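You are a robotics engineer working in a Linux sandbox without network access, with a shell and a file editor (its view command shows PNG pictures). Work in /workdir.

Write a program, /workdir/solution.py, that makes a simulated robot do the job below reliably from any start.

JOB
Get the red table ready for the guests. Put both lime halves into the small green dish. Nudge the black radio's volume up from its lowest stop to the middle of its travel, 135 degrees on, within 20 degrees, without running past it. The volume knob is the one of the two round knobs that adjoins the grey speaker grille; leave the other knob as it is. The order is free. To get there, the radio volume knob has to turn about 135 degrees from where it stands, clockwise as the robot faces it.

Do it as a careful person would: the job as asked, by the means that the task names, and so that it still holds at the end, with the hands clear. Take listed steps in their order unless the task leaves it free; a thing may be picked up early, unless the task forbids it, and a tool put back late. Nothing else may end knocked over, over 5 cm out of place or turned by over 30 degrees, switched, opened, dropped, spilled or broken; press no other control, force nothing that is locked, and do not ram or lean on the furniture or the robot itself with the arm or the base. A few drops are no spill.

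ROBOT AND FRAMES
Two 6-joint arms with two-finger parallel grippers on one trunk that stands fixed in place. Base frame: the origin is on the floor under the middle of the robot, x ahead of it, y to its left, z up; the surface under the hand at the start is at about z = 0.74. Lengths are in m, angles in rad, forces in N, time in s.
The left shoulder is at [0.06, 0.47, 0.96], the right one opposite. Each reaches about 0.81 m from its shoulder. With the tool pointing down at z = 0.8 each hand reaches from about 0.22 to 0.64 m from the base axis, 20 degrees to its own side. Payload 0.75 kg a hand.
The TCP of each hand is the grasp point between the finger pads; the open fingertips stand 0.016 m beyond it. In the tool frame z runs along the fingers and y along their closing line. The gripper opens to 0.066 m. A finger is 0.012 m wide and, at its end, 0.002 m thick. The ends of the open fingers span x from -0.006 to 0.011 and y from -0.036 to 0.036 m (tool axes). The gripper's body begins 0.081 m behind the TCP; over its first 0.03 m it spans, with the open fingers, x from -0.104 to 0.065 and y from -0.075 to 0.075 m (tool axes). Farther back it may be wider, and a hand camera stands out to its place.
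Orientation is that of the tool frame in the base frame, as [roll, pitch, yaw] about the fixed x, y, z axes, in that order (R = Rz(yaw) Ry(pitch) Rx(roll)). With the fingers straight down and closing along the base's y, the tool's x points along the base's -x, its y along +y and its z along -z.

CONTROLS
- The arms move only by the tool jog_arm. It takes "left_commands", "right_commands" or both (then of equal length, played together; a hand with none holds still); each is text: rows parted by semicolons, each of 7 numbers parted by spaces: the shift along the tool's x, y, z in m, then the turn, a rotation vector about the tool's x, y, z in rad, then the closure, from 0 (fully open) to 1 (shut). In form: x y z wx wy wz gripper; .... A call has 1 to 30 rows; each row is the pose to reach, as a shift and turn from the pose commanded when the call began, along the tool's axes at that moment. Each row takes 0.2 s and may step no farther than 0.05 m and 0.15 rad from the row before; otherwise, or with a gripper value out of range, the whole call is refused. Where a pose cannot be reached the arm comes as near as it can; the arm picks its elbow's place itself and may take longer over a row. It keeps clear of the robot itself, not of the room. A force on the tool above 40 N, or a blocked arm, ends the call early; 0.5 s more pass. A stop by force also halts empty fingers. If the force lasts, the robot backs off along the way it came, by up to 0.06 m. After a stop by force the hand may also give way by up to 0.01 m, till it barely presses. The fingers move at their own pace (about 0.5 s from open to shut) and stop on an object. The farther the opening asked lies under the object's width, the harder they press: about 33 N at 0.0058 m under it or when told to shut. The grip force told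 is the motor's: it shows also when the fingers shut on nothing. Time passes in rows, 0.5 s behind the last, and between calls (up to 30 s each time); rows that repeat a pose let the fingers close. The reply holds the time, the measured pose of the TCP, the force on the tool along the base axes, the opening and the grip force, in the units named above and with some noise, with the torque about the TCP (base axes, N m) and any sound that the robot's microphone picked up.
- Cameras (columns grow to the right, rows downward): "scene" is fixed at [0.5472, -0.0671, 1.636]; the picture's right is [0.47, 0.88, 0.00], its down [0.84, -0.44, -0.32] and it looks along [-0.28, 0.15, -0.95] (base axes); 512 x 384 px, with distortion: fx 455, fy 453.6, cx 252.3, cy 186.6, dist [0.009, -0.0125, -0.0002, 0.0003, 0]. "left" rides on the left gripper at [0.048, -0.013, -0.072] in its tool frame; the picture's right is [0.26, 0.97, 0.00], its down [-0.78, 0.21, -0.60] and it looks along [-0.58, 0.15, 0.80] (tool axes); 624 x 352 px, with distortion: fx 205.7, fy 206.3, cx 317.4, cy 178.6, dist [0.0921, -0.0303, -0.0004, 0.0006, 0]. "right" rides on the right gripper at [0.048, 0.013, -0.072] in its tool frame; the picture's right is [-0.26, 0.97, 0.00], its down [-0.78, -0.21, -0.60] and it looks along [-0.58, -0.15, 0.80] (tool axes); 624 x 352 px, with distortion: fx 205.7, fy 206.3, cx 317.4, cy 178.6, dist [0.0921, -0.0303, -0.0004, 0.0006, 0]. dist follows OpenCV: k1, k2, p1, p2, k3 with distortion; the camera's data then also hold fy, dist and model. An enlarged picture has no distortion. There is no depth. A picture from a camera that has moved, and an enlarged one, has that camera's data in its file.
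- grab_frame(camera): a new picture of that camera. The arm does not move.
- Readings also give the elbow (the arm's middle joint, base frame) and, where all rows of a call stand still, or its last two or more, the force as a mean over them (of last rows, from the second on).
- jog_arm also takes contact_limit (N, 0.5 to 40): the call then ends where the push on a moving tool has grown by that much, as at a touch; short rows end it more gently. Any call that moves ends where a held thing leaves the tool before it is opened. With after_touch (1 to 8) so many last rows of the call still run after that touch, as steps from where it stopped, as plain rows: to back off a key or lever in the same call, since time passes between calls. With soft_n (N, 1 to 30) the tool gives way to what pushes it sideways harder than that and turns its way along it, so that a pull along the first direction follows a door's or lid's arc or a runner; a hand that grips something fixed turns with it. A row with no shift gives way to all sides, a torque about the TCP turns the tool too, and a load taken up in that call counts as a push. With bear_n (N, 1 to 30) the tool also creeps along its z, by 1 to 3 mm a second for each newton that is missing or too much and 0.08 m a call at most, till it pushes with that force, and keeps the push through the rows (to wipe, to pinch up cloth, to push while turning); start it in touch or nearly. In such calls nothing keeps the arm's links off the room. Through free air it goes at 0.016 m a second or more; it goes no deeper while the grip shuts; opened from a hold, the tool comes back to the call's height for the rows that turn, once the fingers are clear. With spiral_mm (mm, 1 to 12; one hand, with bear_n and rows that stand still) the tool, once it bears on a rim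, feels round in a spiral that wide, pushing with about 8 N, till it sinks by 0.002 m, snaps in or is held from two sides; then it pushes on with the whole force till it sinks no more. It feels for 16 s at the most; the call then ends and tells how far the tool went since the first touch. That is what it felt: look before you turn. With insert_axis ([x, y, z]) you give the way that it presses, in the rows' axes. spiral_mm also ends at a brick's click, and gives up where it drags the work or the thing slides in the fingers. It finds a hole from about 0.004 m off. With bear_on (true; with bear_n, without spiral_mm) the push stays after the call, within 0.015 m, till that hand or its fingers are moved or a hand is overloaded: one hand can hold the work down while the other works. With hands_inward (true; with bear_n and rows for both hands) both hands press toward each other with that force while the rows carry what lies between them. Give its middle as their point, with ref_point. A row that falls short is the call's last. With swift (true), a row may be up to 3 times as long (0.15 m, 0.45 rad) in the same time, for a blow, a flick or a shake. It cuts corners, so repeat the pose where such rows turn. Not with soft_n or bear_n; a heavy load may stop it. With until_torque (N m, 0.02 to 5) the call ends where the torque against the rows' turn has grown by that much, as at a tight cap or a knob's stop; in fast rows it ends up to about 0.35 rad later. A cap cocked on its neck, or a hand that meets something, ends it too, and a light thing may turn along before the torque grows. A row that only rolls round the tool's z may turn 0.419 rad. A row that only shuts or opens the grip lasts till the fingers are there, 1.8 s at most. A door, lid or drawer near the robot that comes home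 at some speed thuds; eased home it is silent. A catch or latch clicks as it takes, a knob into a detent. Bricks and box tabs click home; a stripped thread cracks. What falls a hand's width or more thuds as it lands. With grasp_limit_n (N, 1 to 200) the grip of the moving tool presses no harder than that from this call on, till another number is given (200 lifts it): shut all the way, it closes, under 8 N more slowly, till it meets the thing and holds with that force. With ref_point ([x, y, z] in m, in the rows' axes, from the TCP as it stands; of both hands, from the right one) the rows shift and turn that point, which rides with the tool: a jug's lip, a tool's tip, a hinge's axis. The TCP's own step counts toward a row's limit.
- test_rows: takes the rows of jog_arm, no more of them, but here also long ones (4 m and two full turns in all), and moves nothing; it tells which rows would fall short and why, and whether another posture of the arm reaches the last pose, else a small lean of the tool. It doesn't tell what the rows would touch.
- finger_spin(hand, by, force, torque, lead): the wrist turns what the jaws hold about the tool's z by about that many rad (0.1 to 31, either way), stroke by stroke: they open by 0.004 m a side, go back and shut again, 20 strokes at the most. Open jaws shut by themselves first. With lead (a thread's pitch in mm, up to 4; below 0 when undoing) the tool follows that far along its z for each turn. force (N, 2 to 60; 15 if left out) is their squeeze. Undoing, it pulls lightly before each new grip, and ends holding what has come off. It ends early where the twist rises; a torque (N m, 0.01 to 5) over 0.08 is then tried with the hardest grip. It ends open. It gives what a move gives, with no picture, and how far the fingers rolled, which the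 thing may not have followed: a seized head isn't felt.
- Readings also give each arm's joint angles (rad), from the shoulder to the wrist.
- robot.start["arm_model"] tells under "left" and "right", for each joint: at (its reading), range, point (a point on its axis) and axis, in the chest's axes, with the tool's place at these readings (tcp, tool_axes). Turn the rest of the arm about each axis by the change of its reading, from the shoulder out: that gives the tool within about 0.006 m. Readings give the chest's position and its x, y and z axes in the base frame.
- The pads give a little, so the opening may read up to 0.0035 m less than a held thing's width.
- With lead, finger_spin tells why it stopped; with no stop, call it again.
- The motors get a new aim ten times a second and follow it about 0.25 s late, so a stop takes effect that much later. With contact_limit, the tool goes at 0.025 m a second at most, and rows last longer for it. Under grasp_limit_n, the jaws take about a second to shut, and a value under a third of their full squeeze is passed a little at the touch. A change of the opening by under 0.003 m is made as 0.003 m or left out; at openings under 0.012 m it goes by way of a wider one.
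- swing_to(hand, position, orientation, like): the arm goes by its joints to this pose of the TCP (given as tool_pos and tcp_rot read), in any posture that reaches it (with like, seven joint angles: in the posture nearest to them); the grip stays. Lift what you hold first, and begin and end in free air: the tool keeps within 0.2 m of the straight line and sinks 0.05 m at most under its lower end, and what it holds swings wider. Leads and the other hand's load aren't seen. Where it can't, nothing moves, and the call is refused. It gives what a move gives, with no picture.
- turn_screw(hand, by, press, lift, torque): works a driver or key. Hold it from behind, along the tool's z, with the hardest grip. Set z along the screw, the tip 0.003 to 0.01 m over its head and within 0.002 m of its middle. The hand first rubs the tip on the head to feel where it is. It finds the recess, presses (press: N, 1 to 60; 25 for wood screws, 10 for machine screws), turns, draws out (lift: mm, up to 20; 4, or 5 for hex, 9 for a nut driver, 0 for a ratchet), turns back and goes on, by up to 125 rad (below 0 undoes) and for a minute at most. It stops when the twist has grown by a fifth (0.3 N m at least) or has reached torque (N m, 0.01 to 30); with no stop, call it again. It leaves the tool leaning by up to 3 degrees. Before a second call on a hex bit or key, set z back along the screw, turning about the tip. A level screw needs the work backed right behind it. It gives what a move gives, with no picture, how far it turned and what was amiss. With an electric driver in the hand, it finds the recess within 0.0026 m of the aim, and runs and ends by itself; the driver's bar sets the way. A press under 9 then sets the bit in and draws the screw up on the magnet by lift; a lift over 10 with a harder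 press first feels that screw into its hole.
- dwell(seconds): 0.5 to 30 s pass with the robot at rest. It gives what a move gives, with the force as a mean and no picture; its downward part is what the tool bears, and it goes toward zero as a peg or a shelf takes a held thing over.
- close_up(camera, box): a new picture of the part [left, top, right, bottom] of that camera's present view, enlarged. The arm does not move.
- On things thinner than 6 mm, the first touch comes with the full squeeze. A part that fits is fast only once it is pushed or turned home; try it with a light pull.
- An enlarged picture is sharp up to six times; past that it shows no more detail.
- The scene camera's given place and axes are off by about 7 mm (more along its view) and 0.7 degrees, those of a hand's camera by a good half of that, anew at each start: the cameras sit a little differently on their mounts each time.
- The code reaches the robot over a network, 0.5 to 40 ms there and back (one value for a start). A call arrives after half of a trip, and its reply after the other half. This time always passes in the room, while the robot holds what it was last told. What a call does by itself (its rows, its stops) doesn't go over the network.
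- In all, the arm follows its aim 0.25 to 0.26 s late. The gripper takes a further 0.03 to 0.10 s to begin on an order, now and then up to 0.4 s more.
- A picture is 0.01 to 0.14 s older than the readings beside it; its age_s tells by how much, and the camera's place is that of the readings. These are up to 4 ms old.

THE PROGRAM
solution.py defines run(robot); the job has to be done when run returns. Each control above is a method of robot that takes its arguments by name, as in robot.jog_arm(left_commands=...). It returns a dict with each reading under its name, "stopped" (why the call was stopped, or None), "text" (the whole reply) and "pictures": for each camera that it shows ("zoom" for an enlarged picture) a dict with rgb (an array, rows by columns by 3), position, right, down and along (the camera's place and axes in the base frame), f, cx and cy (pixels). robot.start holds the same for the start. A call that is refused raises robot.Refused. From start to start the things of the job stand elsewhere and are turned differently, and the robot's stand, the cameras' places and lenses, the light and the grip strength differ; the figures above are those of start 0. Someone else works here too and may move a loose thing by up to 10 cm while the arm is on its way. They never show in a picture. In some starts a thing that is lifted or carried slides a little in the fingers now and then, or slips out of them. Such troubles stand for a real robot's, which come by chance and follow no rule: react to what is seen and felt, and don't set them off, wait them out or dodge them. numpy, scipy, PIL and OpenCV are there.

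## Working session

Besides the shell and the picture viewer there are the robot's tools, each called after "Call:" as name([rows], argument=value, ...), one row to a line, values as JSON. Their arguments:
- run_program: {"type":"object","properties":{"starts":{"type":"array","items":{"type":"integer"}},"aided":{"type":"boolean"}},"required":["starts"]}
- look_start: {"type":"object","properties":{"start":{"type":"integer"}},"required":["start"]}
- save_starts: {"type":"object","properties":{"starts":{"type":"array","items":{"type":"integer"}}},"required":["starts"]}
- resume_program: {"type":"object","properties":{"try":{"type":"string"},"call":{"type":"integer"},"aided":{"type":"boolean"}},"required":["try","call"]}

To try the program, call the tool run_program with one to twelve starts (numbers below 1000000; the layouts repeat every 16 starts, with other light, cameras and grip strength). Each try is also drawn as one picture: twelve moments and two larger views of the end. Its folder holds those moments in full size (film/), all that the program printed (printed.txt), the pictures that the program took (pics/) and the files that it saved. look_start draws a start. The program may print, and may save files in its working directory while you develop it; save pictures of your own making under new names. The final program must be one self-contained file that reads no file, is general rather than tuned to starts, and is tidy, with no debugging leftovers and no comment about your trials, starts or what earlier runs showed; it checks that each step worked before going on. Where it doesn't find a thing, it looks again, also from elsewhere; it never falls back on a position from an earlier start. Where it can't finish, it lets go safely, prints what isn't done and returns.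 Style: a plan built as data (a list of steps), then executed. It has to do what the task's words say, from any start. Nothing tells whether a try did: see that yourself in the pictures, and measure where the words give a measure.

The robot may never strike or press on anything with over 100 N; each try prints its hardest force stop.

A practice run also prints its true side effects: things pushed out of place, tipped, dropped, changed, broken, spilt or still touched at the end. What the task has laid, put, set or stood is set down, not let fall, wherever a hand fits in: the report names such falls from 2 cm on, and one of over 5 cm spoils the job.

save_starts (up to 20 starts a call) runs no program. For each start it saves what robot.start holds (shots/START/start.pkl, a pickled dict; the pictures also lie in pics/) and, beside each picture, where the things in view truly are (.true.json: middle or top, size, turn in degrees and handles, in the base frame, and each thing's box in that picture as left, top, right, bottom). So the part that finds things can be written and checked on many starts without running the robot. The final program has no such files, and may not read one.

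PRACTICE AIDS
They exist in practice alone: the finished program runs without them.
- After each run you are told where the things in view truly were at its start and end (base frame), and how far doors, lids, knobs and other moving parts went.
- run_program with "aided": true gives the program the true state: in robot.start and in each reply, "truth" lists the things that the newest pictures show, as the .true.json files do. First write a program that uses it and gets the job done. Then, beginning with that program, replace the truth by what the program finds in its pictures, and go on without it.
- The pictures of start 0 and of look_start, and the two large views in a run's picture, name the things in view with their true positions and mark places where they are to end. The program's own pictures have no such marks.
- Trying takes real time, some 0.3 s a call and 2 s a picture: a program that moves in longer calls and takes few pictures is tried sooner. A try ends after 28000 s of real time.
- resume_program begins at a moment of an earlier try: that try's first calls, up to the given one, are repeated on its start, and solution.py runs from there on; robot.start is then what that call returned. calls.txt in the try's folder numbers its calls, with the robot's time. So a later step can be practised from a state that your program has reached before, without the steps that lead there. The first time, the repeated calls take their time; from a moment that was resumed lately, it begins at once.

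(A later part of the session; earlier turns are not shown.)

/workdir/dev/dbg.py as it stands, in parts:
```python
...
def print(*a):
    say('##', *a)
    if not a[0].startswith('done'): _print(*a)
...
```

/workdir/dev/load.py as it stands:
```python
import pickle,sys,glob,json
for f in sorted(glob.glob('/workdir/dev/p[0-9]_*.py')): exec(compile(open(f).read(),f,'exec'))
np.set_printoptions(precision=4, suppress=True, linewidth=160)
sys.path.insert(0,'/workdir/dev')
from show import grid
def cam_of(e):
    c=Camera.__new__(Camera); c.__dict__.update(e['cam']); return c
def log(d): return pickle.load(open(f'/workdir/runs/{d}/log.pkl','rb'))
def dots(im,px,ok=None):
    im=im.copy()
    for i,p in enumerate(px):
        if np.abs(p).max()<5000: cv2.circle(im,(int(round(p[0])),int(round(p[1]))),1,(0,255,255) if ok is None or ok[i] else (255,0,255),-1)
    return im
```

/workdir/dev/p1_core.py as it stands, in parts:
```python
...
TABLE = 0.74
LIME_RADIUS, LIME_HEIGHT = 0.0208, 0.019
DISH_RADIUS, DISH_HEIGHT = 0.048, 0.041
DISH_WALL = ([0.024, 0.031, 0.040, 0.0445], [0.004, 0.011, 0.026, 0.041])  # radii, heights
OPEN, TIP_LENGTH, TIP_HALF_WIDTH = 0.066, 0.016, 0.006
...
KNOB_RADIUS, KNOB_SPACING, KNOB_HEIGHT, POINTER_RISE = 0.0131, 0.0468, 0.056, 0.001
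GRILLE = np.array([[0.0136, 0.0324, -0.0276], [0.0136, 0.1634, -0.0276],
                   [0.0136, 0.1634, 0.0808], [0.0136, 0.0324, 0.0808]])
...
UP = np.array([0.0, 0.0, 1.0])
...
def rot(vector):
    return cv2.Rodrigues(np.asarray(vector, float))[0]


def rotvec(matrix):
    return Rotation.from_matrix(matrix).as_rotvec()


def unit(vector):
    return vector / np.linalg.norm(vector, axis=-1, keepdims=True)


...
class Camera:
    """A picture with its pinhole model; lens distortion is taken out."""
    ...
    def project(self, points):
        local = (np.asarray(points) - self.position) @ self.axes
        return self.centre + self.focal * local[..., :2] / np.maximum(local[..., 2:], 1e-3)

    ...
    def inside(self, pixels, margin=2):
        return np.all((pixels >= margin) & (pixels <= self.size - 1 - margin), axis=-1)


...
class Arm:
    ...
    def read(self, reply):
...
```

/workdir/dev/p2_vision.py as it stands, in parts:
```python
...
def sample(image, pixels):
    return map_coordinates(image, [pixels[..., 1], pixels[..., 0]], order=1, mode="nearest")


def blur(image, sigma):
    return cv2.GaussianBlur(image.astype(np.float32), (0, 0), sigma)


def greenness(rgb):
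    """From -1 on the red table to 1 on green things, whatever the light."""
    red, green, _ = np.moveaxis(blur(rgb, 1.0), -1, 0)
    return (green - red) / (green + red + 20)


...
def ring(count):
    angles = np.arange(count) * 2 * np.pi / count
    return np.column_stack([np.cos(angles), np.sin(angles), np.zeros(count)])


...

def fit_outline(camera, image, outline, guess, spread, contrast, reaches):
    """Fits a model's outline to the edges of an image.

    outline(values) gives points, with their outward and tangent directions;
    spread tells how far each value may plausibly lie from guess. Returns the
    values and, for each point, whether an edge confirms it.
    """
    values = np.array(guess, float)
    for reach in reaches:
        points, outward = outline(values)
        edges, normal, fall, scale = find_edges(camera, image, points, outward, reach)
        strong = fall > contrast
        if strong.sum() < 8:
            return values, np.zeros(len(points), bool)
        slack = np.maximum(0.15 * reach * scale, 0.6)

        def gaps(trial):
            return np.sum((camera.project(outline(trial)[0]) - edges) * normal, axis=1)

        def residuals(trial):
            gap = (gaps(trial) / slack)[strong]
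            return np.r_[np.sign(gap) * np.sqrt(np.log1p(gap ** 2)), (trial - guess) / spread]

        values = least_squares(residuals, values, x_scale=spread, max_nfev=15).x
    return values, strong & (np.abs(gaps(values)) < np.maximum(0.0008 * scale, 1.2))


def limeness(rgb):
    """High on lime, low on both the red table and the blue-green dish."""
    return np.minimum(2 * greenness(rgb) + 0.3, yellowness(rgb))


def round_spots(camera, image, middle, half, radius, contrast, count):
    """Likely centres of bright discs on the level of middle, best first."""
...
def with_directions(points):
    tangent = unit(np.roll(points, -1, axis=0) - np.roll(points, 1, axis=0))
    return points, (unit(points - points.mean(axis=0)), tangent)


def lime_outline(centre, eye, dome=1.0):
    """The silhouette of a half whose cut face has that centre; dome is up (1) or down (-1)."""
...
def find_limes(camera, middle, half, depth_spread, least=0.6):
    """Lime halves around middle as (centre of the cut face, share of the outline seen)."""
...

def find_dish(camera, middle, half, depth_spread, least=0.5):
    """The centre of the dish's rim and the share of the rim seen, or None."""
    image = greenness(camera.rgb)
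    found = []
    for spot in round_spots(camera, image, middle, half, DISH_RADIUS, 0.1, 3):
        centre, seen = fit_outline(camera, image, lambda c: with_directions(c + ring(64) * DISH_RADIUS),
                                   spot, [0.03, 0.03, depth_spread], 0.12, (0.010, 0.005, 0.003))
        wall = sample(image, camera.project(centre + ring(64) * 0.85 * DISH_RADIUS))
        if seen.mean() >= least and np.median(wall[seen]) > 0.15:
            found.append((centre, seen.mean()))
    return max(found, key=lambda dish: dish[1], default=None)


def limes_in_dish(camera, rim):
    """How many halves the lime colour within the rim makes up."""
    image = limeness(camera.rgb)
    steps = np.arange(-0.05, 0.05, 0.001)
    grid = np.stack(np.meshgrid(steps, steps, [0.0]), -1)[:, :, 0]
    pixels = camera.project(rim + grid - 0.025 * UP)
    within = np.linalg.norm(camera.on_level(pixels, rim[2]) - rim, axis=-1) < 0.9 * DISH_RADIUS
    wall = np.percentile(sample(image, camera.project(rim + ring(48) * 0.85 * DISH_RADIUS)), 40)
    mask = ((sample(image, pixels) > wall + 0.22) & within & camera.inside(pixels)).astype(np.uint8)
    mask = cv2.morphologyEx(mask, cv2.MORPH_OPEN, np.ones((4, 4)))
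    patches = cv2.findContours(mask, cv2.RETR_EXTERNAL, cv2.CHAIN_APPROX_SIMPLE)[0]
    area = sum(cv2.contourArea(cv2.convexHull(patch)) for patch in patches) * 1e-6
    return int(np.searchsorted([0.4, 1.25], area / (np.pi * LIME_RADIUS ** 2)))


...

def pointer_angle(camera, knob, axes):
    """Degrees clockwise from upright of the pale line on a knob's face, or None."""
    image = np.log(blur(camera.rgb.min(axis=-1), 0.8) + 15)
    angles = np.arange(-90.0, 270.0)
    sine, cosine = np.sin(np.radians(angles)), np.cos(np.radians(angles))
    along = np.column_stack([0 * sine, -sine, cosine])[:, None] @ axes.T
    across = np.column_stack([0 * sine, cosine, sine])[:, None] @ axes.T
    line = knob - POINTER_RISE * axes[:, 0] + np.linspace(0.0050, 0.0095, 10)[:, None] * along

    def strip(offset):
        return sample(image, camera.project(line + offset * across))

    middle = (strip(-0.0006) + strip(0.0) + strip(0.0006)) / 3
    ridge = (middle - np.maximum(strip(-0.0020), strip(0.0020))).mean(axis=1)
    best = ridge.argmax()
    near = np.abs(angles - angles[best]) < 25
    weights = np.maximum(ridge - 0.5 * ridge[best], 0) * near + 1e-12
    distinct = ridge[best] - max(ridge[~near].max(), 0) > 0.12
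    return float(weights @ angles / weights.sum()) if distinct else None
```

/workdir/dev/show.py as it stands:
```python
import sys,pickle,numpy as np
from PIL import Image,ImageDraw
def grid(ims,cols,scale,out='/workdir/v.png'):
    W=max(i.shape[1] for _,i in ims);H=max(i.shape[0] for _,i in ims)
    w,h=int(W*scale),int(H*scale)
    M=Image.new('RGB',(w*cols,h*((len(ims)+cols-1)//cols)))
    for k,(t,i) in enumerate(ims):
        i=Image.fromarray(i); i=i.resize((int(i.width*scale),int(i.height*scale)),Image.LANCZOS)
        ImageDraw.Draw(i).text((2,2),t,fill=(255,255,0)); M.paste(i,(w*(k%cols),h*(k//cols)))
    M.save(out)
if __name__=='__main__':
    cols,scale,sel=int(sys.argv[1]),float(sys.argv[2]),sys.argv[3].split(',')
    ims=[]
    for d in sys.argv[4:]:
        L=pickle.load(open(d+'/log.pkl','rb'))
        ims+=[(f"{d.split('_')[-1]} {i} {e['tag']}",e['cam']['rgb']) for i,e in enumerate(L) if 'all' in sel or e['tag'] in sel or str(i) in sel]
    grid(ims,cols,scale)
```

View /workdir/v.png

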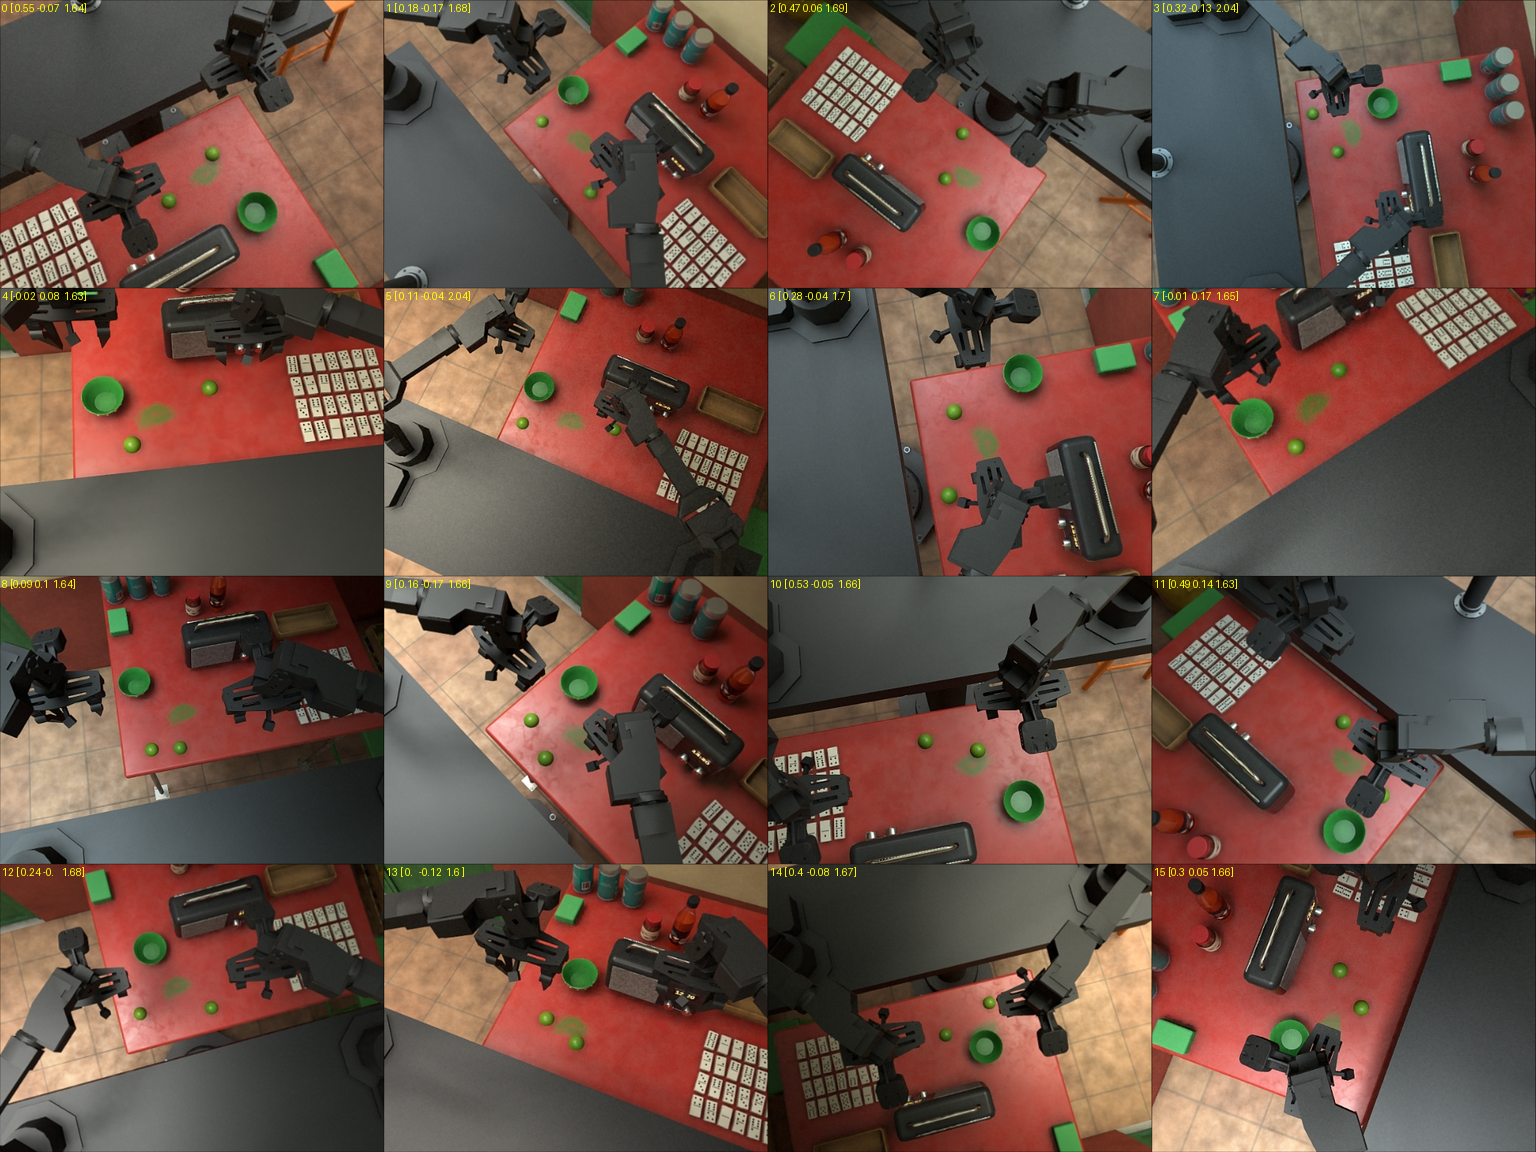

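```bash
cd /workdir; python3 - <<'E'
import re
p='dev/p2_vision.py'; s=open(p).read()
old=s[s.index('def find_dish('):s.index('def limes_in_dish(')]
new='''def rim_outline(values):
    """The dish's rim from its centre and two measures of how oval it is."""
    circle = ring(64)
    oval = values[3] * (circle[:, 0] ** 2 - circle[:, 1] ** 2) + values[4] * 2 * circle[:, 0] * circle[:, 1]
    return with_directions(values[:3] + circle * (DISH_RADIUS + oval)[:, None])


def find_dish(camera, middle, half, depth_spread, least=0.5):
    """The centre of the dish's rim and the share of the rim seen, or None."""
    image = greenness(camera.rgb)
    found = []
    for spot in round_spots(camera, image, middle, half, DISH_RADIUS, 0.1, 3):
        values, seen = fit_outline(camera, image, rim_outline, np.r_[spot, 0, 0],
                                   [0.03, 0.03, depth_spread, 0.001, 0.001], 0.12, (0.010, 0.005, 0.003), 0.0015)
        wall = sample(image, camera.project(values[:3] + ring(64) * 0.85 * DISH_RADIUS))
        if seen.mean() >= least and np.median(wall[seen]) > 0.15:
            found.append((values[:3], seen.mean(), values[3:]))
    return max(found, key=lambda dish: dish[1], default=None)


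'''
s=s.replace(old,new)
s=s.replace("def fit_outline(camera, image, outline, guess, spread, contrast, reaches):","def fit_outline(camera, image, outline, guess, spread, contrast, reaches, tolerance=0.0008):").replace("np.maximum(0.0008 * scale, 1.2)","np.maximum(tolerance * scale, 1.2)")
open(p,'w').write(s)
E
cat > dev/an8.py <<'E'
exec(open('dev/load.py').read())
import sys
ims=[]
for d in ('008_start0','008_start4','008_start7','008_start13'):
    L=log(d); last=None
    for i,e in enumerate(L):
        if e['tag']=='put_in_dish' or (e['tag'] in('scene','take_stock') and e['radius']==0.07):
            c=cam_of(e); r=find_dish(c,e['at'],0.07,0.002 if e['tag']=='scene' else 0.03,0.3)
            k=None if r is None else (e['tag'],tuple((r[0]*200).round()))
            if k==last: continue
            last=k
            if i<66: print(d[-2:],i,e['tag'],None if r is None else (r[0],round(float(r[1]),2),(r[2]*1000).round(1)))
E
python3 dev/an8.py
```

```text
t0 5 scene (array([0.5395, 0.1242, 0.794 ]), 0.89, array([0. , 0.3]))
t0 12 put_in_dish (array([0.5388, 0.1288, 0.7836]), 0.73, array([ 0.2, -0.1]))
t0 14 scene (array([0.5392, 0.1238, 0.7974]), 1.0, array([-0.,  0.]))
t0 20 put_in_dish (array([0.5434, 0.129 , 0.7863]), 0.77, array([-0. ,  0.1]))
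t0 21 put_in_dish (array([0.5425, 0.1302, 0.7853]), 0.67, array([0.1, 0.2]))
t0 22 scene (array([0.5399, 0.1226, 0.7983]), 1.0, array([-0. , -0.1]))
t0 24 take_stock (array([0.5273, 0.1119, 0.7874]), 0.98, array([-0.2, -1.6]))
t0 49 scene (array([0.5399, 0.1224, 0.799 ]), 1.0, array([-0.1, -0. ]))
t0 51 take_stock (array([0.5276, 0.1125, 0.7868]), 1.0, array([-0.2, -1.6]))
t0 53 take_stock None
t0 56 take_stock (array([0.5308, 0.1118, 0.797 ]), 0.55, array([-0.4, -0.9]))
t0 59 take_stock (array([0.5264, 0.1143, 0.7813]), 0.89, array([-0.2, -2. ]))
t0 61 scene (array([0.5398, 0.1226, 0.7969]), 1.0, array([ 0.1, -0.2]))
t0 63 take_stock (array([0.5274, 0.1124, 0.7867]), 0.98, array([-0.3, -1.6]))
t4 6 scene (array([0.3854, 0.2273, 0.7882]), 0.58, array([-0.8, -0.9]))
t4 10 take_stock (array([0.3748, 0.2442, 0.7928]), 0.84, array([-0.6,  0.2]))
t4 15 scene (array([0.3904, 0.2305, 0.7879]), 0.58, array([-0.3, -1.2]))
t4 19 take_stock (array([0.3768, 0.2409, 0.7906]), 0.86, array([-0.4,  0.1]))
t4 24 put_in_dish (array([0.3842, 0.2368, 0.7819]), 0.78, array([-0.3, -0.2]))
t4 26 scene (array([0.3854, 0.2274, 0.7881]), 0.59, array([-0.9, -0.9]))
t4 30 take_stock (array([0.376 , 0.2393, 0.789 ]), 0.86, array([-0.3,  0. ]))
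t4 35 scene (array([0.3855, 0.2272, 0.7882]), 0.59, array([-0.7, -1. ]))
t4 39 take_stock (array([0.3779, 0.2398, 0.7904]), 0.86, array([-0.3,  0.1]))
t4 42 scene (array([0.3855, 0.2273, 0.7881]), 0.58, array([-0.8, -1. ]))
t4 46 take_stock (array([0.3778, 0.2394, 0.7901]), 0.88, array([-0.3,  0.1]))
t4 51 put_in_dish (array([0.3842, 0.2391, 0.7824]), 0.7, array([-0.2,  0.2]))
t4 53 scene (array([0.3846, 0.2277, 0.7879]), 0.58, array([-0.8, -1. ]))
t4 56 take_stock (array([0.3709, 0.2445, 0.7909]), 0.86, array([-0.8, -0.1]))
t4 59 take_stock (array([0.3752, 0.2396, 0.7935]), 1.0, array([-0.2, -0.5]))
t4 61 take_stock (array([0.3684, 0.2496, 0.7888]), 0.83, array([-0.9,  0.3]))
t4 62 scene (array([0.3845, 0.2277, 0.7881]), 0.59, array([-0.9, -0.9]))
t4 65 take_stock (array([0.3707, 0.245 , 0.7914]), 0.84, array([-0.9, -0. ]))
t7 5 scene (array([0.3929, 0.1545, 0.7877]), 0.59, array([-0.4, -1.2]))
t7 9 take_stock (array([0.3809, 0.1493, 0.7888]), 1.0, array([0.2, 0.1]))
t7 16 put_in_dish (array([0.3722, 0.1516, 0.7806]), 0.8, array([-0.6,  0.6]))
t7 17 scene (array([0.3926, 0.1512, 0.7876]), 0.58, array([-0.3,  1.2]))
t7 21 take_stock (array([0.3651, 0.1515, 0.7831]), 1.0, array([-0.3,  0. ]))
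t7 28 put_in_dish (array([0.3668, 0.1509, 0.7855]), 0.42, array([-0.6,  1.4]))
t7 30 scene (array([0.3927, 0.1516, 0.7879]), 0.59, array([-0.7,  1. ]))
t7 34 take_stock (array([0.3724, 0.1595, 0.7867]), 1.0, array([-0.2,  0.3]))
t7 39 scene (array([0.3927, 0.1512, 0.7876]), 0.58, array([-0.3,  1.2]))
t7 43 take_stock (array([0.3726, 0.1594, 0.7871]), 1.0, array([-0.1,  0.3]))
t7 45 scene (array([0.3927, 0.1511, 0.7875]), 0.59, array([-0.2,  1.2]))
t7 49 take_stock (array([0.3731, 0.1584, 0.7872]), 1.0, array([-0.2,  0.3]))
t7 51 scene (array([0.3928, 0.1515, 0.7877]), 0.58, array([-0.6,  1. ]))
t7 55 take_stock (array([0.3726, 0.1595, 0.7869]), 1.0, array([-0.2,  0.3]))
t7 57 scene (array([0.3932, 0.152 , 0.7874]), 0.61, array([-1. ,  0.6]))
t7 61 take_stock (array([0.3729, 0.1592, 0.7875]), 1.0, array([-0.2,  0.3]))
t7 63 scene (array([0.3926, 0.1512, 0.7878]), 0.58, array([-0.4,  1.1]))
13 5 scene (array([0.4863, 0.0622, 0.7865]), 0.56, array([-0.7, -1.2]))
13 9 take_stock (array([0.4773, 0.068 , 0.7864]), 0.72, array([0.3, 0.6]))
13 14 put_in_dish (array([0.4785, 0.0537, 0.782 ]), 0.72, array([-0.1,  0.2]))
13 16 scene (array([0.4908, 0.0591, 0.7863]), 0.58, array([-0.4, -1.3]))
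13 20 take_stock (array([0.4815, 0.0569, 0.7932]), 0.64, array([ 0.1, -0.3]))
13 25 put_in_dish (array([0.4815, 0.0452, 0.7837]), 0.8, array([-0.5, -0.2]))
13 27 scene (array([0.4849, 0.0557, 0.786 ]), 0.56, array([-0.9, -1.1]))
13 29 take_stock (array([0.4808, 0.058 , 0.7909]), 0.66, array([-0.1,  0. ]))
13 47 scene (array([0.491 , 0.0593, 0.7859]), 0.56, array([-0.5, -1.3]))
13 49 take_stock (array([0.4809, 0.0577, 0.7896]), 0.66, array([-0., -0.]))
13 51 take_stock (array([0.5039, 0.0492, 0.761 ]), 0.36, array([0.5, 1.8]))
13 53 take_stock (array([0.4826, 0.0571, 0.7893]), 0.53, array([-0. , -0.1]))
13 55 take_stock (array([0.4789, 0.059 , 0.7923]), 1.0, array([ 0.2, -0.1]))
```

```bash
cd /workdir; python3 - <<'E'
p='dev/p2_vision.py'; s=open(p).read()
old=s[s.index('def rim_outline('):s.index('def limes_in_dish(')]
new='''def find_dish(camera, middle, half, depth_spread, least=0.5):
    """The centre of the dish's rim and the share of the rim seen, or None."""
    image = greenness(camera.rgb)
    found = []
    for spot in round_spots(camera, image, middle, half, DISH_RADIUS, 0.1, 3):
        centre, seen = fit_outline(camera, image, lambda c: with_directions(c + ring(64) * DISH_RADIUS),
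                                   spot, [0.03, 0.03, depth_spread], 0.12, (0.010, 0.005, 0.003), 0.0015)
        wall = sample(image, camera.project(centre + ring(64) * 0.85 * DISH_RADIUS))
        if seen.mean() >= least and np.median(wall[seen]) > 0.15:
            found.append((centre, seen.mean()))
    return max(found, key=lambda dish: dish[1], default=None)


'''
s=s.replace(old,new); open(p,'w').write(s)
E
cat > dev/an9.py <<'E'
exec(open('dev/load.py').read())
for d in ('008_start0','008_start4','008_start7','008_start13'):
    L=log(d); R=[];D=[]
    for i,e in enumerate(L[:40]):
        if e['tag']!='scene': continue
        c=cam_of(e)
        if e['radius']==0.07:
            g=np.r_[e['at'][:2],0.781]
            v,seen=fit_outline(c,greenness(c.rgb),lambda v:with_directions(np.r_[v[:2],0.781]+ring(64)*v[2]),np.r_[g[:2],0.049],[0.03,0.03,0.003],0.12,(0.01,0.005,0.003))
            if seen.mean()>.8: D.append(v[2])
        elif e['radius']==0.05:
            g=np.r_[e['at'][:2],0.74]
            def ol(v):
                ce=np.r_[v[:2],0.74]; pts,dirs=lime_outline(ce,c.position); return ce+(pts-ce)*v[2],dirs
            v,seen=fit_outline(c,limeness(c.rgb),ol,np.r_[g[:2],1.0],[0.03,0.03,0.1],0.06,(0.006,0.004,0.002))
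            if seen.mean()>.9: R.append(v[2])
    print(d,np.array(D),np.array(R))
E
python3 dev/an9.py
```

```text
008_start0 [0.0494 0.0494 0.0494] [0.9684 0.969  0.9673]
008_start4 [0.0503 0.0503 0.0503 0.0503] [0.9888 0.9828 0.9891 0.982  0.9886 0.9882]
008_start7 [0.0503 0.0503 0.0503 0.0503] [0.9865 0.9969 0.997  0.9969 0.9919]
008_start13 [0.0507 0.0507 0.0506] [0.9996 1.0003 1.0005 0.9992]
```

```bash
cd /workdir; python3 - <<'E'
p='dev/p1_core.py'; s=open(p).read()
s=s.replace("LIME_RADIUS, LIME_HEIGHT = 0.0208, 0.019","LIME_RADIUS, LIME_HEIGHT = 0.0205, 0.0187").replace("DISH_RADIUS, DISH_HEIGHT = 0.048, 0.041","DISH_RADIUS, DISH_HEIGHT = 0.050, 0.041")
s=s.replace("([0.024, 0.031, 0.040, 0.0445], [0.004, 0.011, 0.026, 0.041])","([0.027, 0.034, 0.042, 0.0465], [0.004, 0.013, 0.027, 0.041])")
open(p,'w').write(s)
E
cat > dev/an10.py <<'E'
exec(open('dev/load.py').read())
ims=[]
def tint(rgb):
    r,g,b=np.moveaxis(blur(rgb,1.0),-1,0); return (r-b)/(g+20)
for d,idx in (('008_start0',(5,14,22,24)),('008_start4',(6,26,53,59,56)),('008_start7',(5,17,21)),('008_start13',(5,16,27,29,55))):
    L=log(d)
    for i in idx:
        e=L[i]; c=cam_of(e); r=find_dish(c,e['at'],0.07,0.002 if e['tag']=='scene' else 0.015,0.3)
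        rim=r[0]; image=limeness(c.rgb)
        steps = np.arange(-0.05, 0.05, 0.0005)
        g = np.stack(np.meshgrid(steps, steps, [0.0]), -1)[:, :, 0]
        px = c.project(rim + g - 0.025 * UP)
        wall = np.percentile(sample(image, c.project(rim + ring(48) * 0.85 * DISH_RADIUS)), 40)
        v=sample(image,px)-wall
        rgb=np.stack([sample(c.rgb[...,k],px) for k in range(3)],-1)
        heat=np.stack([v>0.12,v>0.17,v>0.22],-1).astype(np.uint8)*255
        ims.append((f'{d[-2:]} {i} s{r[1]:.2f} w{wall:.2f} n{limes_in_dish(c,rim)}',np.hstack([rgb,heat])))
grid(ims,4,0.95)
E
python3 dev/an10.py
```

```text
(no output)
```

View /workdir/v.png

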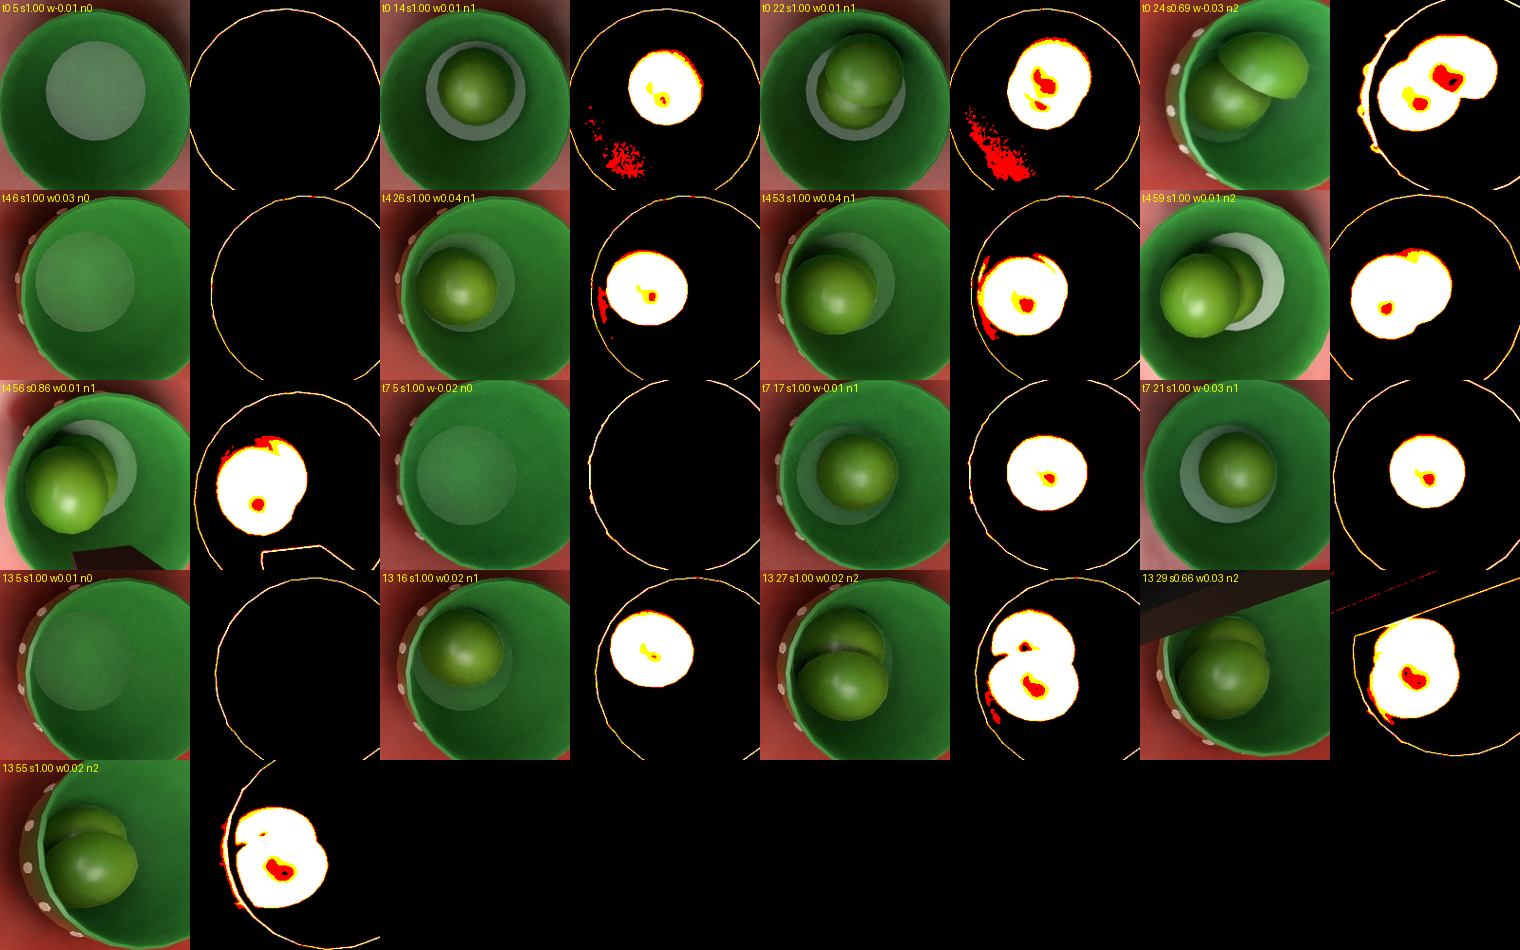

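```bash
cd /workdir; python3 - <<'E'
p='dev/p2_vision.py'; s=open(p).read()
s=s.replace("np.searchsorted([0.4, 1.25], area","np.searchsorted([0.4, 1.15], area")
new='''def radio_from_above(camera, knob, axes):
    """The radio's frame near the given one, from its dark outline on the red table, or None."""
    red = np.clip(-greenness(camera.rgb) / 0.3, 0, 1)
    rounding = 0.012
    box = np.array(list(product(*zip(RADIO_BODY[0] + rounding, RADIO_BODY[1] - rounding))))
    steps = np.arange(-0.05, 0.0501, 0.002)
    shifts = np.array(list(product(steps, steps, [0.0])))
    best = (0.45, None)
    for yaw in np.radians(np.arange(-6, 6.1, 2)):
        turned = rot(yaw * UP) @ axes
        corners = knob + box @ turned.T
        hull = corners[cv2.convexHull(camera.project(corners).astype(np.float32), returnPoints=False)[:, 0]]
        points, normals = [], []
        for corner, following in zip(hull, np.roll(hull, -1, axis=0)):
            normal = unit(np.cross(following - corner, corner - camera.position))
            parts = np.linspace(0, 1, int(np.linalg.norm(np.cross(following - corner, unit(corner - camera.position))) / 0.008) + 2)
            points.append(corner + parts[:, None] * (following - corner))
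            normals += [normal * np.sign(normal @ (corner - corners.mean(axis=0)))] * len(parts)
        placed, normals = shifts[:, None] + np.vstack(points), np.array(normals)
        inner, outer = (camera.project(placed + (rounding + side) * normals) for side in (-0.004, 0.004))
        seen = camera.inside(inner) & camera.inside(outer)
        score = ((sample(red, outer) - sample(red, inner)) * seen).sum(axis=1) / np.maximum(seen.sum(axis=1), 40)
        best = max(best, (score.max(), (knob + shifts[score.argmax()], turned)), key=lambda entry: entry[0])
    return best


'''
s=s.replace("def pointer_angle(",new+"def pointer_angle(")
open(p,'w').write(s)
p='dev/p1_core.py'; s=open(p).read()
s=s.replace("GRILLE = np.array(","RADIO_BODY = np.array([(0.0135, -0.078, -0.056), (0.0995, 0.182, 0.096)])\nGRILLE = np.array(")
open(p,'w').write(s)
E
cat > dev/an11.py <<'E'
exec(open('dev/load.py').read())
import time
rng=np.random.default_rng(0); ims=[]
for s in range(16):
    st=pickle.load(open(f'shots/{s}/start.pkl','rb')); c=Camera(st['pictures']['scene'])
    t=json.load(open(f'shots/{s}/pics/000_scene.true.json')); t=t if isinstance(t,list) else t.get('things',t)
    r=[x for x in t if x['name']=='radio'][0]; knob=np.array(r['centre'])+[-0.0565,-0.052,0]; knob[2]=0.796
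    limes=[np.r_[x['centre'][:2],0.74] for x in t if x['name']=='lime half']
    f=find_limes(c,np.array([.45,0,.74]),0.42,0.002,0.6)
    le=[min((l-tr for l,_ in f),key=np.linalg.norm)[:2] for tr in limes] if f else []
    le=[e for e in le if np.linalg.norm(e)<0.04]
    t0=time.time(); sc,res=radio_from_above(c,knob+np.r_[rng.normal(0,0.008,2),0],rot([0,0,rng.normal(0,0.03)]))
    print(s,round(sc,2),None if res is None else ((res[0]-knob)[:2]*1000).round(),None if res is None else np.degrees(rotvec(res[1])[2]).round(1),[(e*1000).round() for e in le],round(time.time()-t0,2))
E
python3 dev/an11.py
```

```text
0 0.6 [ 7. -5.] 3.1 [array([3., 0.]), array([ 1., -1.])] 0.51
1 0.45 None None [array([-5.,  6.]), array([-4.,  9.])] 0.53
2 0.56 [2. 6.] -1.2 [array([7., 7.]), array([5., 9.])] 0.62
3 0.53 [-8.  9.] 0.1 [array([-10.,  11.]), array([-14.,  12.])] 0.47
4 0.45 None None [array([ 5., -7.]), array([ 8., -2.])] 0.62
5 0.45 None None [array([ 4., -3.]), array([3., 2.])] 0.54
6 0.47 [-13.   4.] -0.2 [array([-8.,  9.]), array([-9.,  9.])] 0.51
7 0.45 [ 41. -31.] 2.6 [array([25., -8.]), array([22., -6.])] 0.61
8 0.45 None None [array([-5., -9.]), array([-5., -9.])] 0.5
9 0.45 None None [array([-6.,  2.]), array([-5.,  4.])] 0.51
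10 0.58 [10. -2.] 3.7 [array([2., 1.]), array([2., 3.])] 0.49
11 0.48 [0. 8.] 0.6 [array([-1.,  3.])] 0.47
12 0.46 [  1. -15.] -2.7 [array([ -0., -15.]), array([  0., -12.])] 0.57
13 0.45 None None [array([ 8., 10.]), array([ 8., 12.])] 0.59
14 0.45 None None [array([-17.,  -2.]), array([-17.,  -5.])] 0.51
15 0.52 [-9.  6.] -0.6 [array([-7.,  4.]), array([-7.,  4.])] 0.58
```

```bash
cd /workdir; ls runs/008_start4/pics | head -20; python3 - <<'E'
exec(open('dev/load.py').read())
ims=[]
for s in (2,15,7,13):
    st=pickle.load(open(f'shots/{s}/start.pkl','rb')); c=Camera(st['pictures']['scene'])
    t=json.load(open(f'shots/{s}/pics/000_scene.true.json')); t=t if isinstance(t,list) else t.get('things',t)
    r=[x for x in t if x['name']=='radio'][0]; m=c.project(np.array(r['centre'])).astype(int)
    sl=(slice(max(m[1]-90,0),max(m[1]-90,0)+180),slice(max(m[0]-100,0),max(m[0]-100,0)+200))
    g=greenness(c.rgb); R,G,B=np.moveaxis(blur(c.rgb,0.8),-1,0)
    ims+=[(str(s),c.rgb[sl]),('g',np.repeat((np.clip(-g/0.6,0,1)*255).astype(np.uint8)[sl][...,None],3,-1)),('r-g',np.repeat((np.clip((R-G)/np.percentile(R-G,90),0,1)*255).astype(np.uint8)[sl][...,None],3,-1))]
grid(ims,6,1.25)
E
```

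```text
000_left.json
000_left.png
000_right.json
000_right.png
000_scene.json
000_scene.png
006_zoom.json
006_zoom.png
008_zoom.json
008_zoom.png
011_zoom.json
011_zoom.png
016_zoom.json
016_zoom.png
018_zoom.json
018_zoom.png
020_zoom.json
020_zoom.png
023_scene.json
023_scene.png
```

View /workdir/v.png

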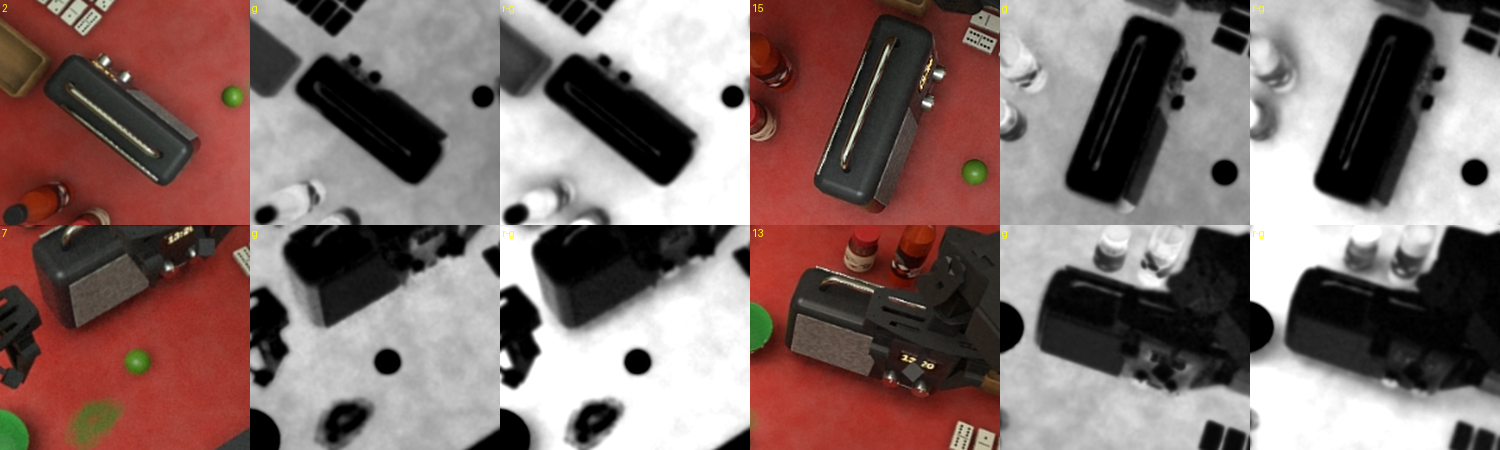

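```bash
cd /workdir; python3 - <<'E'
p='dev/p2_vision.py'; s=open(p).read()
old=s[s.index('def radio_from_above('):s.index('def pointer_angle(')]
new='''def redness(camera):
    """From 0 on things that are not red to 1 on the bare table."""
    red, green, _ = np.moveaxis(blur(camera.rgb, 0.8), -1, 0)
    return np.clip((red - green) / (0.75 * np.percentile(red - green, 90) + 5), 0, 1)


def radio_from_above(camera, knob, axes):
    """The radio's frame near the given one, from its dark outline on the table, or None."""
    image, rounding = redness(camera), 0.015
    box = np.array(list(product(*zip(RADIO_BODY[0] + rounding, RADIO_BODY[1] - rounding))))
    steps = np.arange(-0.046, 0.047, 0.002)
    shifts = np.array(list(product(steps, steps, [0.0])))
    best = (0.3, None)
    for yaw in np.radians(np.arange(-6, 7, 2)):
        turned = rot(yaw * UP) @ axes
        corners = knob + box @ turned.T
        order = cv2.convexHull(camera.project(corners).astype(np.float32), returnPoints=False)[:, 0]
        points, normals = [], []
        for corner, following in zip(corners[order], corners[np.roll(order, -1)]):
            normal = np.cross(following - corner, unit(corner - camera.position))
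            parts = np.linspace(0, 1, int(np.linalg.norm(normal) / 0.01) + 2)
            points.append(corner + parts[:, None] * (following - corner))
            normals += [unit(normal) * np.sign(normal @ (corner - corners.mean(axis=0)))] * len(parts)
        placed = shifts[:, None] + np.vstack(points)
        pixels = np.array([camera.project(placed + (rounding + side) * np.array(normals))
                           for side in (0.009, 0.003, -0.003, -0.009)])
        seen = camera.inside(pixels).all(axis=0)
        step = np.tensordot([0.5, 0.5, -0.5, -0.5], sample(image, pixels), 1)
        score = (step * seen).sum(axis=1) / np.maximum(seen.sum(axis=1), 35)
        best = max(best, (score.max(), (knob + shifts[score.argmax()], turned)), key=lambda entry: entry[0])
    return best


'''
s=s.replace(old,new); open(p,'w').write(s)
E
cat >> dev/an11.py <<'E'
from PIL import Image
for s in (0,4,7,13):
    f=sorted(glob.glob(f'runs/008_start{s}/pics/*_scene.png'))[1]; d=json.load(open(f[:-3]+'json')); d['rgb']=np.array(Image.open(f))[...,:3]; c=Camera(d)
    t=json.load(open(f'shots/{s}/pics/000_scene.true.json')); t=t if isinstance(t,list) else t.get('things',t)
    r=[x for x in t if x['name']=='radio'][0]; knob=np.array(r['centre'])+[-0.0565,-0.052,0]; knob[2]=0.796
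    for k in range(3):
        sc,res=radio_from_above(c,knob+np.r_[rng.normal(0,0.008,2),0],rot([0,0,rng.normal(0,0.03)]))
        print('run',s,round(sc,2),None if res is None else ((res[0]-knob)[:2]*1000).round(),None if res is None else np.degrees(rotvec(res[1])[2]).round(1))
E
python3 dev/an11.py | sed 's/array//g'
```

```text
0 0.69 [ 5. -3.] 1.1 [([3., 0.]), ([ 1., -1.])] 0.56
1 0.59 [1. 2.] 0.6 [([-5.,  6.]), ([-4.,  9.])] 0.65
2 0.62 [4. 4.] -1.2 [([7., 7.]), ([5., 9.])] 0.65
3 0.56 [-6.  9.] 0.1 [([-10.,  11.]), ([-14.,  12.])] 0.59
4 0.4 [ 17. -18.] 3.9 [([ 5., -7.]), ([ 8., -2.])] 0.66
5 0.47 [ 6. -6.] 1.5 [([ 4., -3.]), ([3., 2.])] 0.73
6 0.62 [-11.   8.] -0.2 [([-8.,  9.]), ([-9.,  9.])] 0.75
7 0.43 [ 39. -17.] 4.6 [([25., -8.]), ([22., -6.])] 0.81
8 0.44 [ -1. -11.] 0.7 [([-5., -9.]), ([-5., -9.])] 0.8
9 0.52 [-3. -6.] 0.4 [([-6.,  2.]), ([-5.,  4.])] 0.77
10 0.67 [6. 2.] 1.7 [([2., 1.]), ([2., 3.])] 0.69
11 0.53 [0. 2.] 0.6 [([-1.,  3.])] 0.72
12 0.57 [  3. -17.] -0.7 [([ -0., -15.]), ([  0., -12.])] 0.93
13 0.41 [28.  8.] 4.6 [([ 8., 10.]), ([ 8., 12.])] 1.16
14 0.51 [-23.  -2.] -1.5 [([-17.,  -2.]), ([-17.,  -5.])] 0.8
15 0.6 [-9.  4.] -0.6 [([-7.,  4.]), ([-7.,  4.])] 0.71
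run 0 0.69 [ 6. -3.] 2.6
run 0 0.69 [ 4. -2.] 1.1
run 0 0.68 [ 4. -1.] 0.7
run 4 0.52 [ 16. -15.] 2.9
run 4 0.52 [ 17. -15.] 3.0
run 4 0.51 [ 14. -13.] 1.6
run 7 0.47 [ 37. -17.] 3.1
run 7 0.41 [ 28. -14.] 1.2
run 7 0.47 [ 36. -17.] 3.1
run 13 0.56 [21.  9.] 1.6
run 13 0.56 [20. 10.] 0.3
run 13 0.56 [23.  9.] 2.1
```

```bash
cd /workdir; cat > dev/an12.py <<'E'
exec(open('dev/load.py').read())
from PIL import Image
rng=np.random.default_rng(0)
cases=[]
for s in (0,4,7,13,1,2,3,6,10,12,14,15):
    if s in (0,4,7,13):
        f=sorted(glob.glob(f'runs/008_start{s}/pics/*_scene.png'))[1]; d=json.load(open(f[:-3]+'json')); d['rgb']=np.array(Image.open(f))[...,:3]; c=Camera(d)
    else: c=Camera(pickle.load(open(f'shots/{s}/start.pkl','rb'))['pictures']['scene'])
    t=json.load(open(f'shots/{s}/pics/000_scene.true.json')); t=t if isinstance(t,list) else t.get('things',t)
    r=[x for x in t if x['name']=='radio'][0]; knob=np.array(r['centre'])+[-0.0565,-0.052,0]; knob[2]=0.796
    limes=[np.r_[x['centre'][:2],0.74] for x in t if x['name']=='lime half']
    f=find_limes(c,np.array([.45,0,.74]),0.42,0.002,0.6)
    le=np.mean([min((l-tr for l,_ in f),key=np.linalg.norm)[:2] for tr in limes],0)
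    cases.append((s,c,knob,le))
for bottom,back,top in ((-0.056,0.0995,0.096),(-0.04,0.0995,0.096),(-0.04,0.104,0.102),(-0.03,0.104,0.102)):
    RADIO_BODY[0,2]=bottom; RADIO_BODY[1,0]=back; RADIO_BODY[1,2]=top
    out=[]
    for s,c,knob,le in cases:
        sc,res=radio_from_above(c,knob,np.eye(3)); out.append((*(((res[0]-knob)[:2]-le)*1000).round(),round(sc*100)))
    print(bottom,back,top); print(np.array(out).astype(int).T)
E
python3 dev/an12.py
```

```text
-0.056 0.0995 0.096
[[  4   9  15  14   4  -4   4  -1   6   4  -5   1]
 [ -4  -9 -11  -3  -5  -4  -2  -1  -2  -3   0  -2]
 [ 69  52  47  56  59  63  56  62  66  57  51  60]]
-0.04 0.0995 0.096
[[ 4  3  5 12  2 -4  4 -3  6  4 -5 -1]
 [-4 -7 -5 -3 -5 -4 -2 -1 -2 -3  0 -2]
 [69 51 47 56 61 62 55 63 66 56 52 59]]
-0.04 0.104 0.102
[[  4  -1   7   6  -4  -8   0  -9   6  -2 -11  -5]
 [ -4  -9  -9  -3  -5  -2  -4  -3  -2  -3   0  -2]
 [ 67  52  48  57  55  61  55  57  66  57  48  58]]
-0.03 0.104 0.102
[[  4  -5   1   4  -4  -8   0  -9   6  -4 -11  -7]
 [ -4  -5  -5  -3  -5  -2  -4  -3  -2  -3   0  -2]
 [ 67  50  47  58  58  62  56  59  67  57  50  59]]
```

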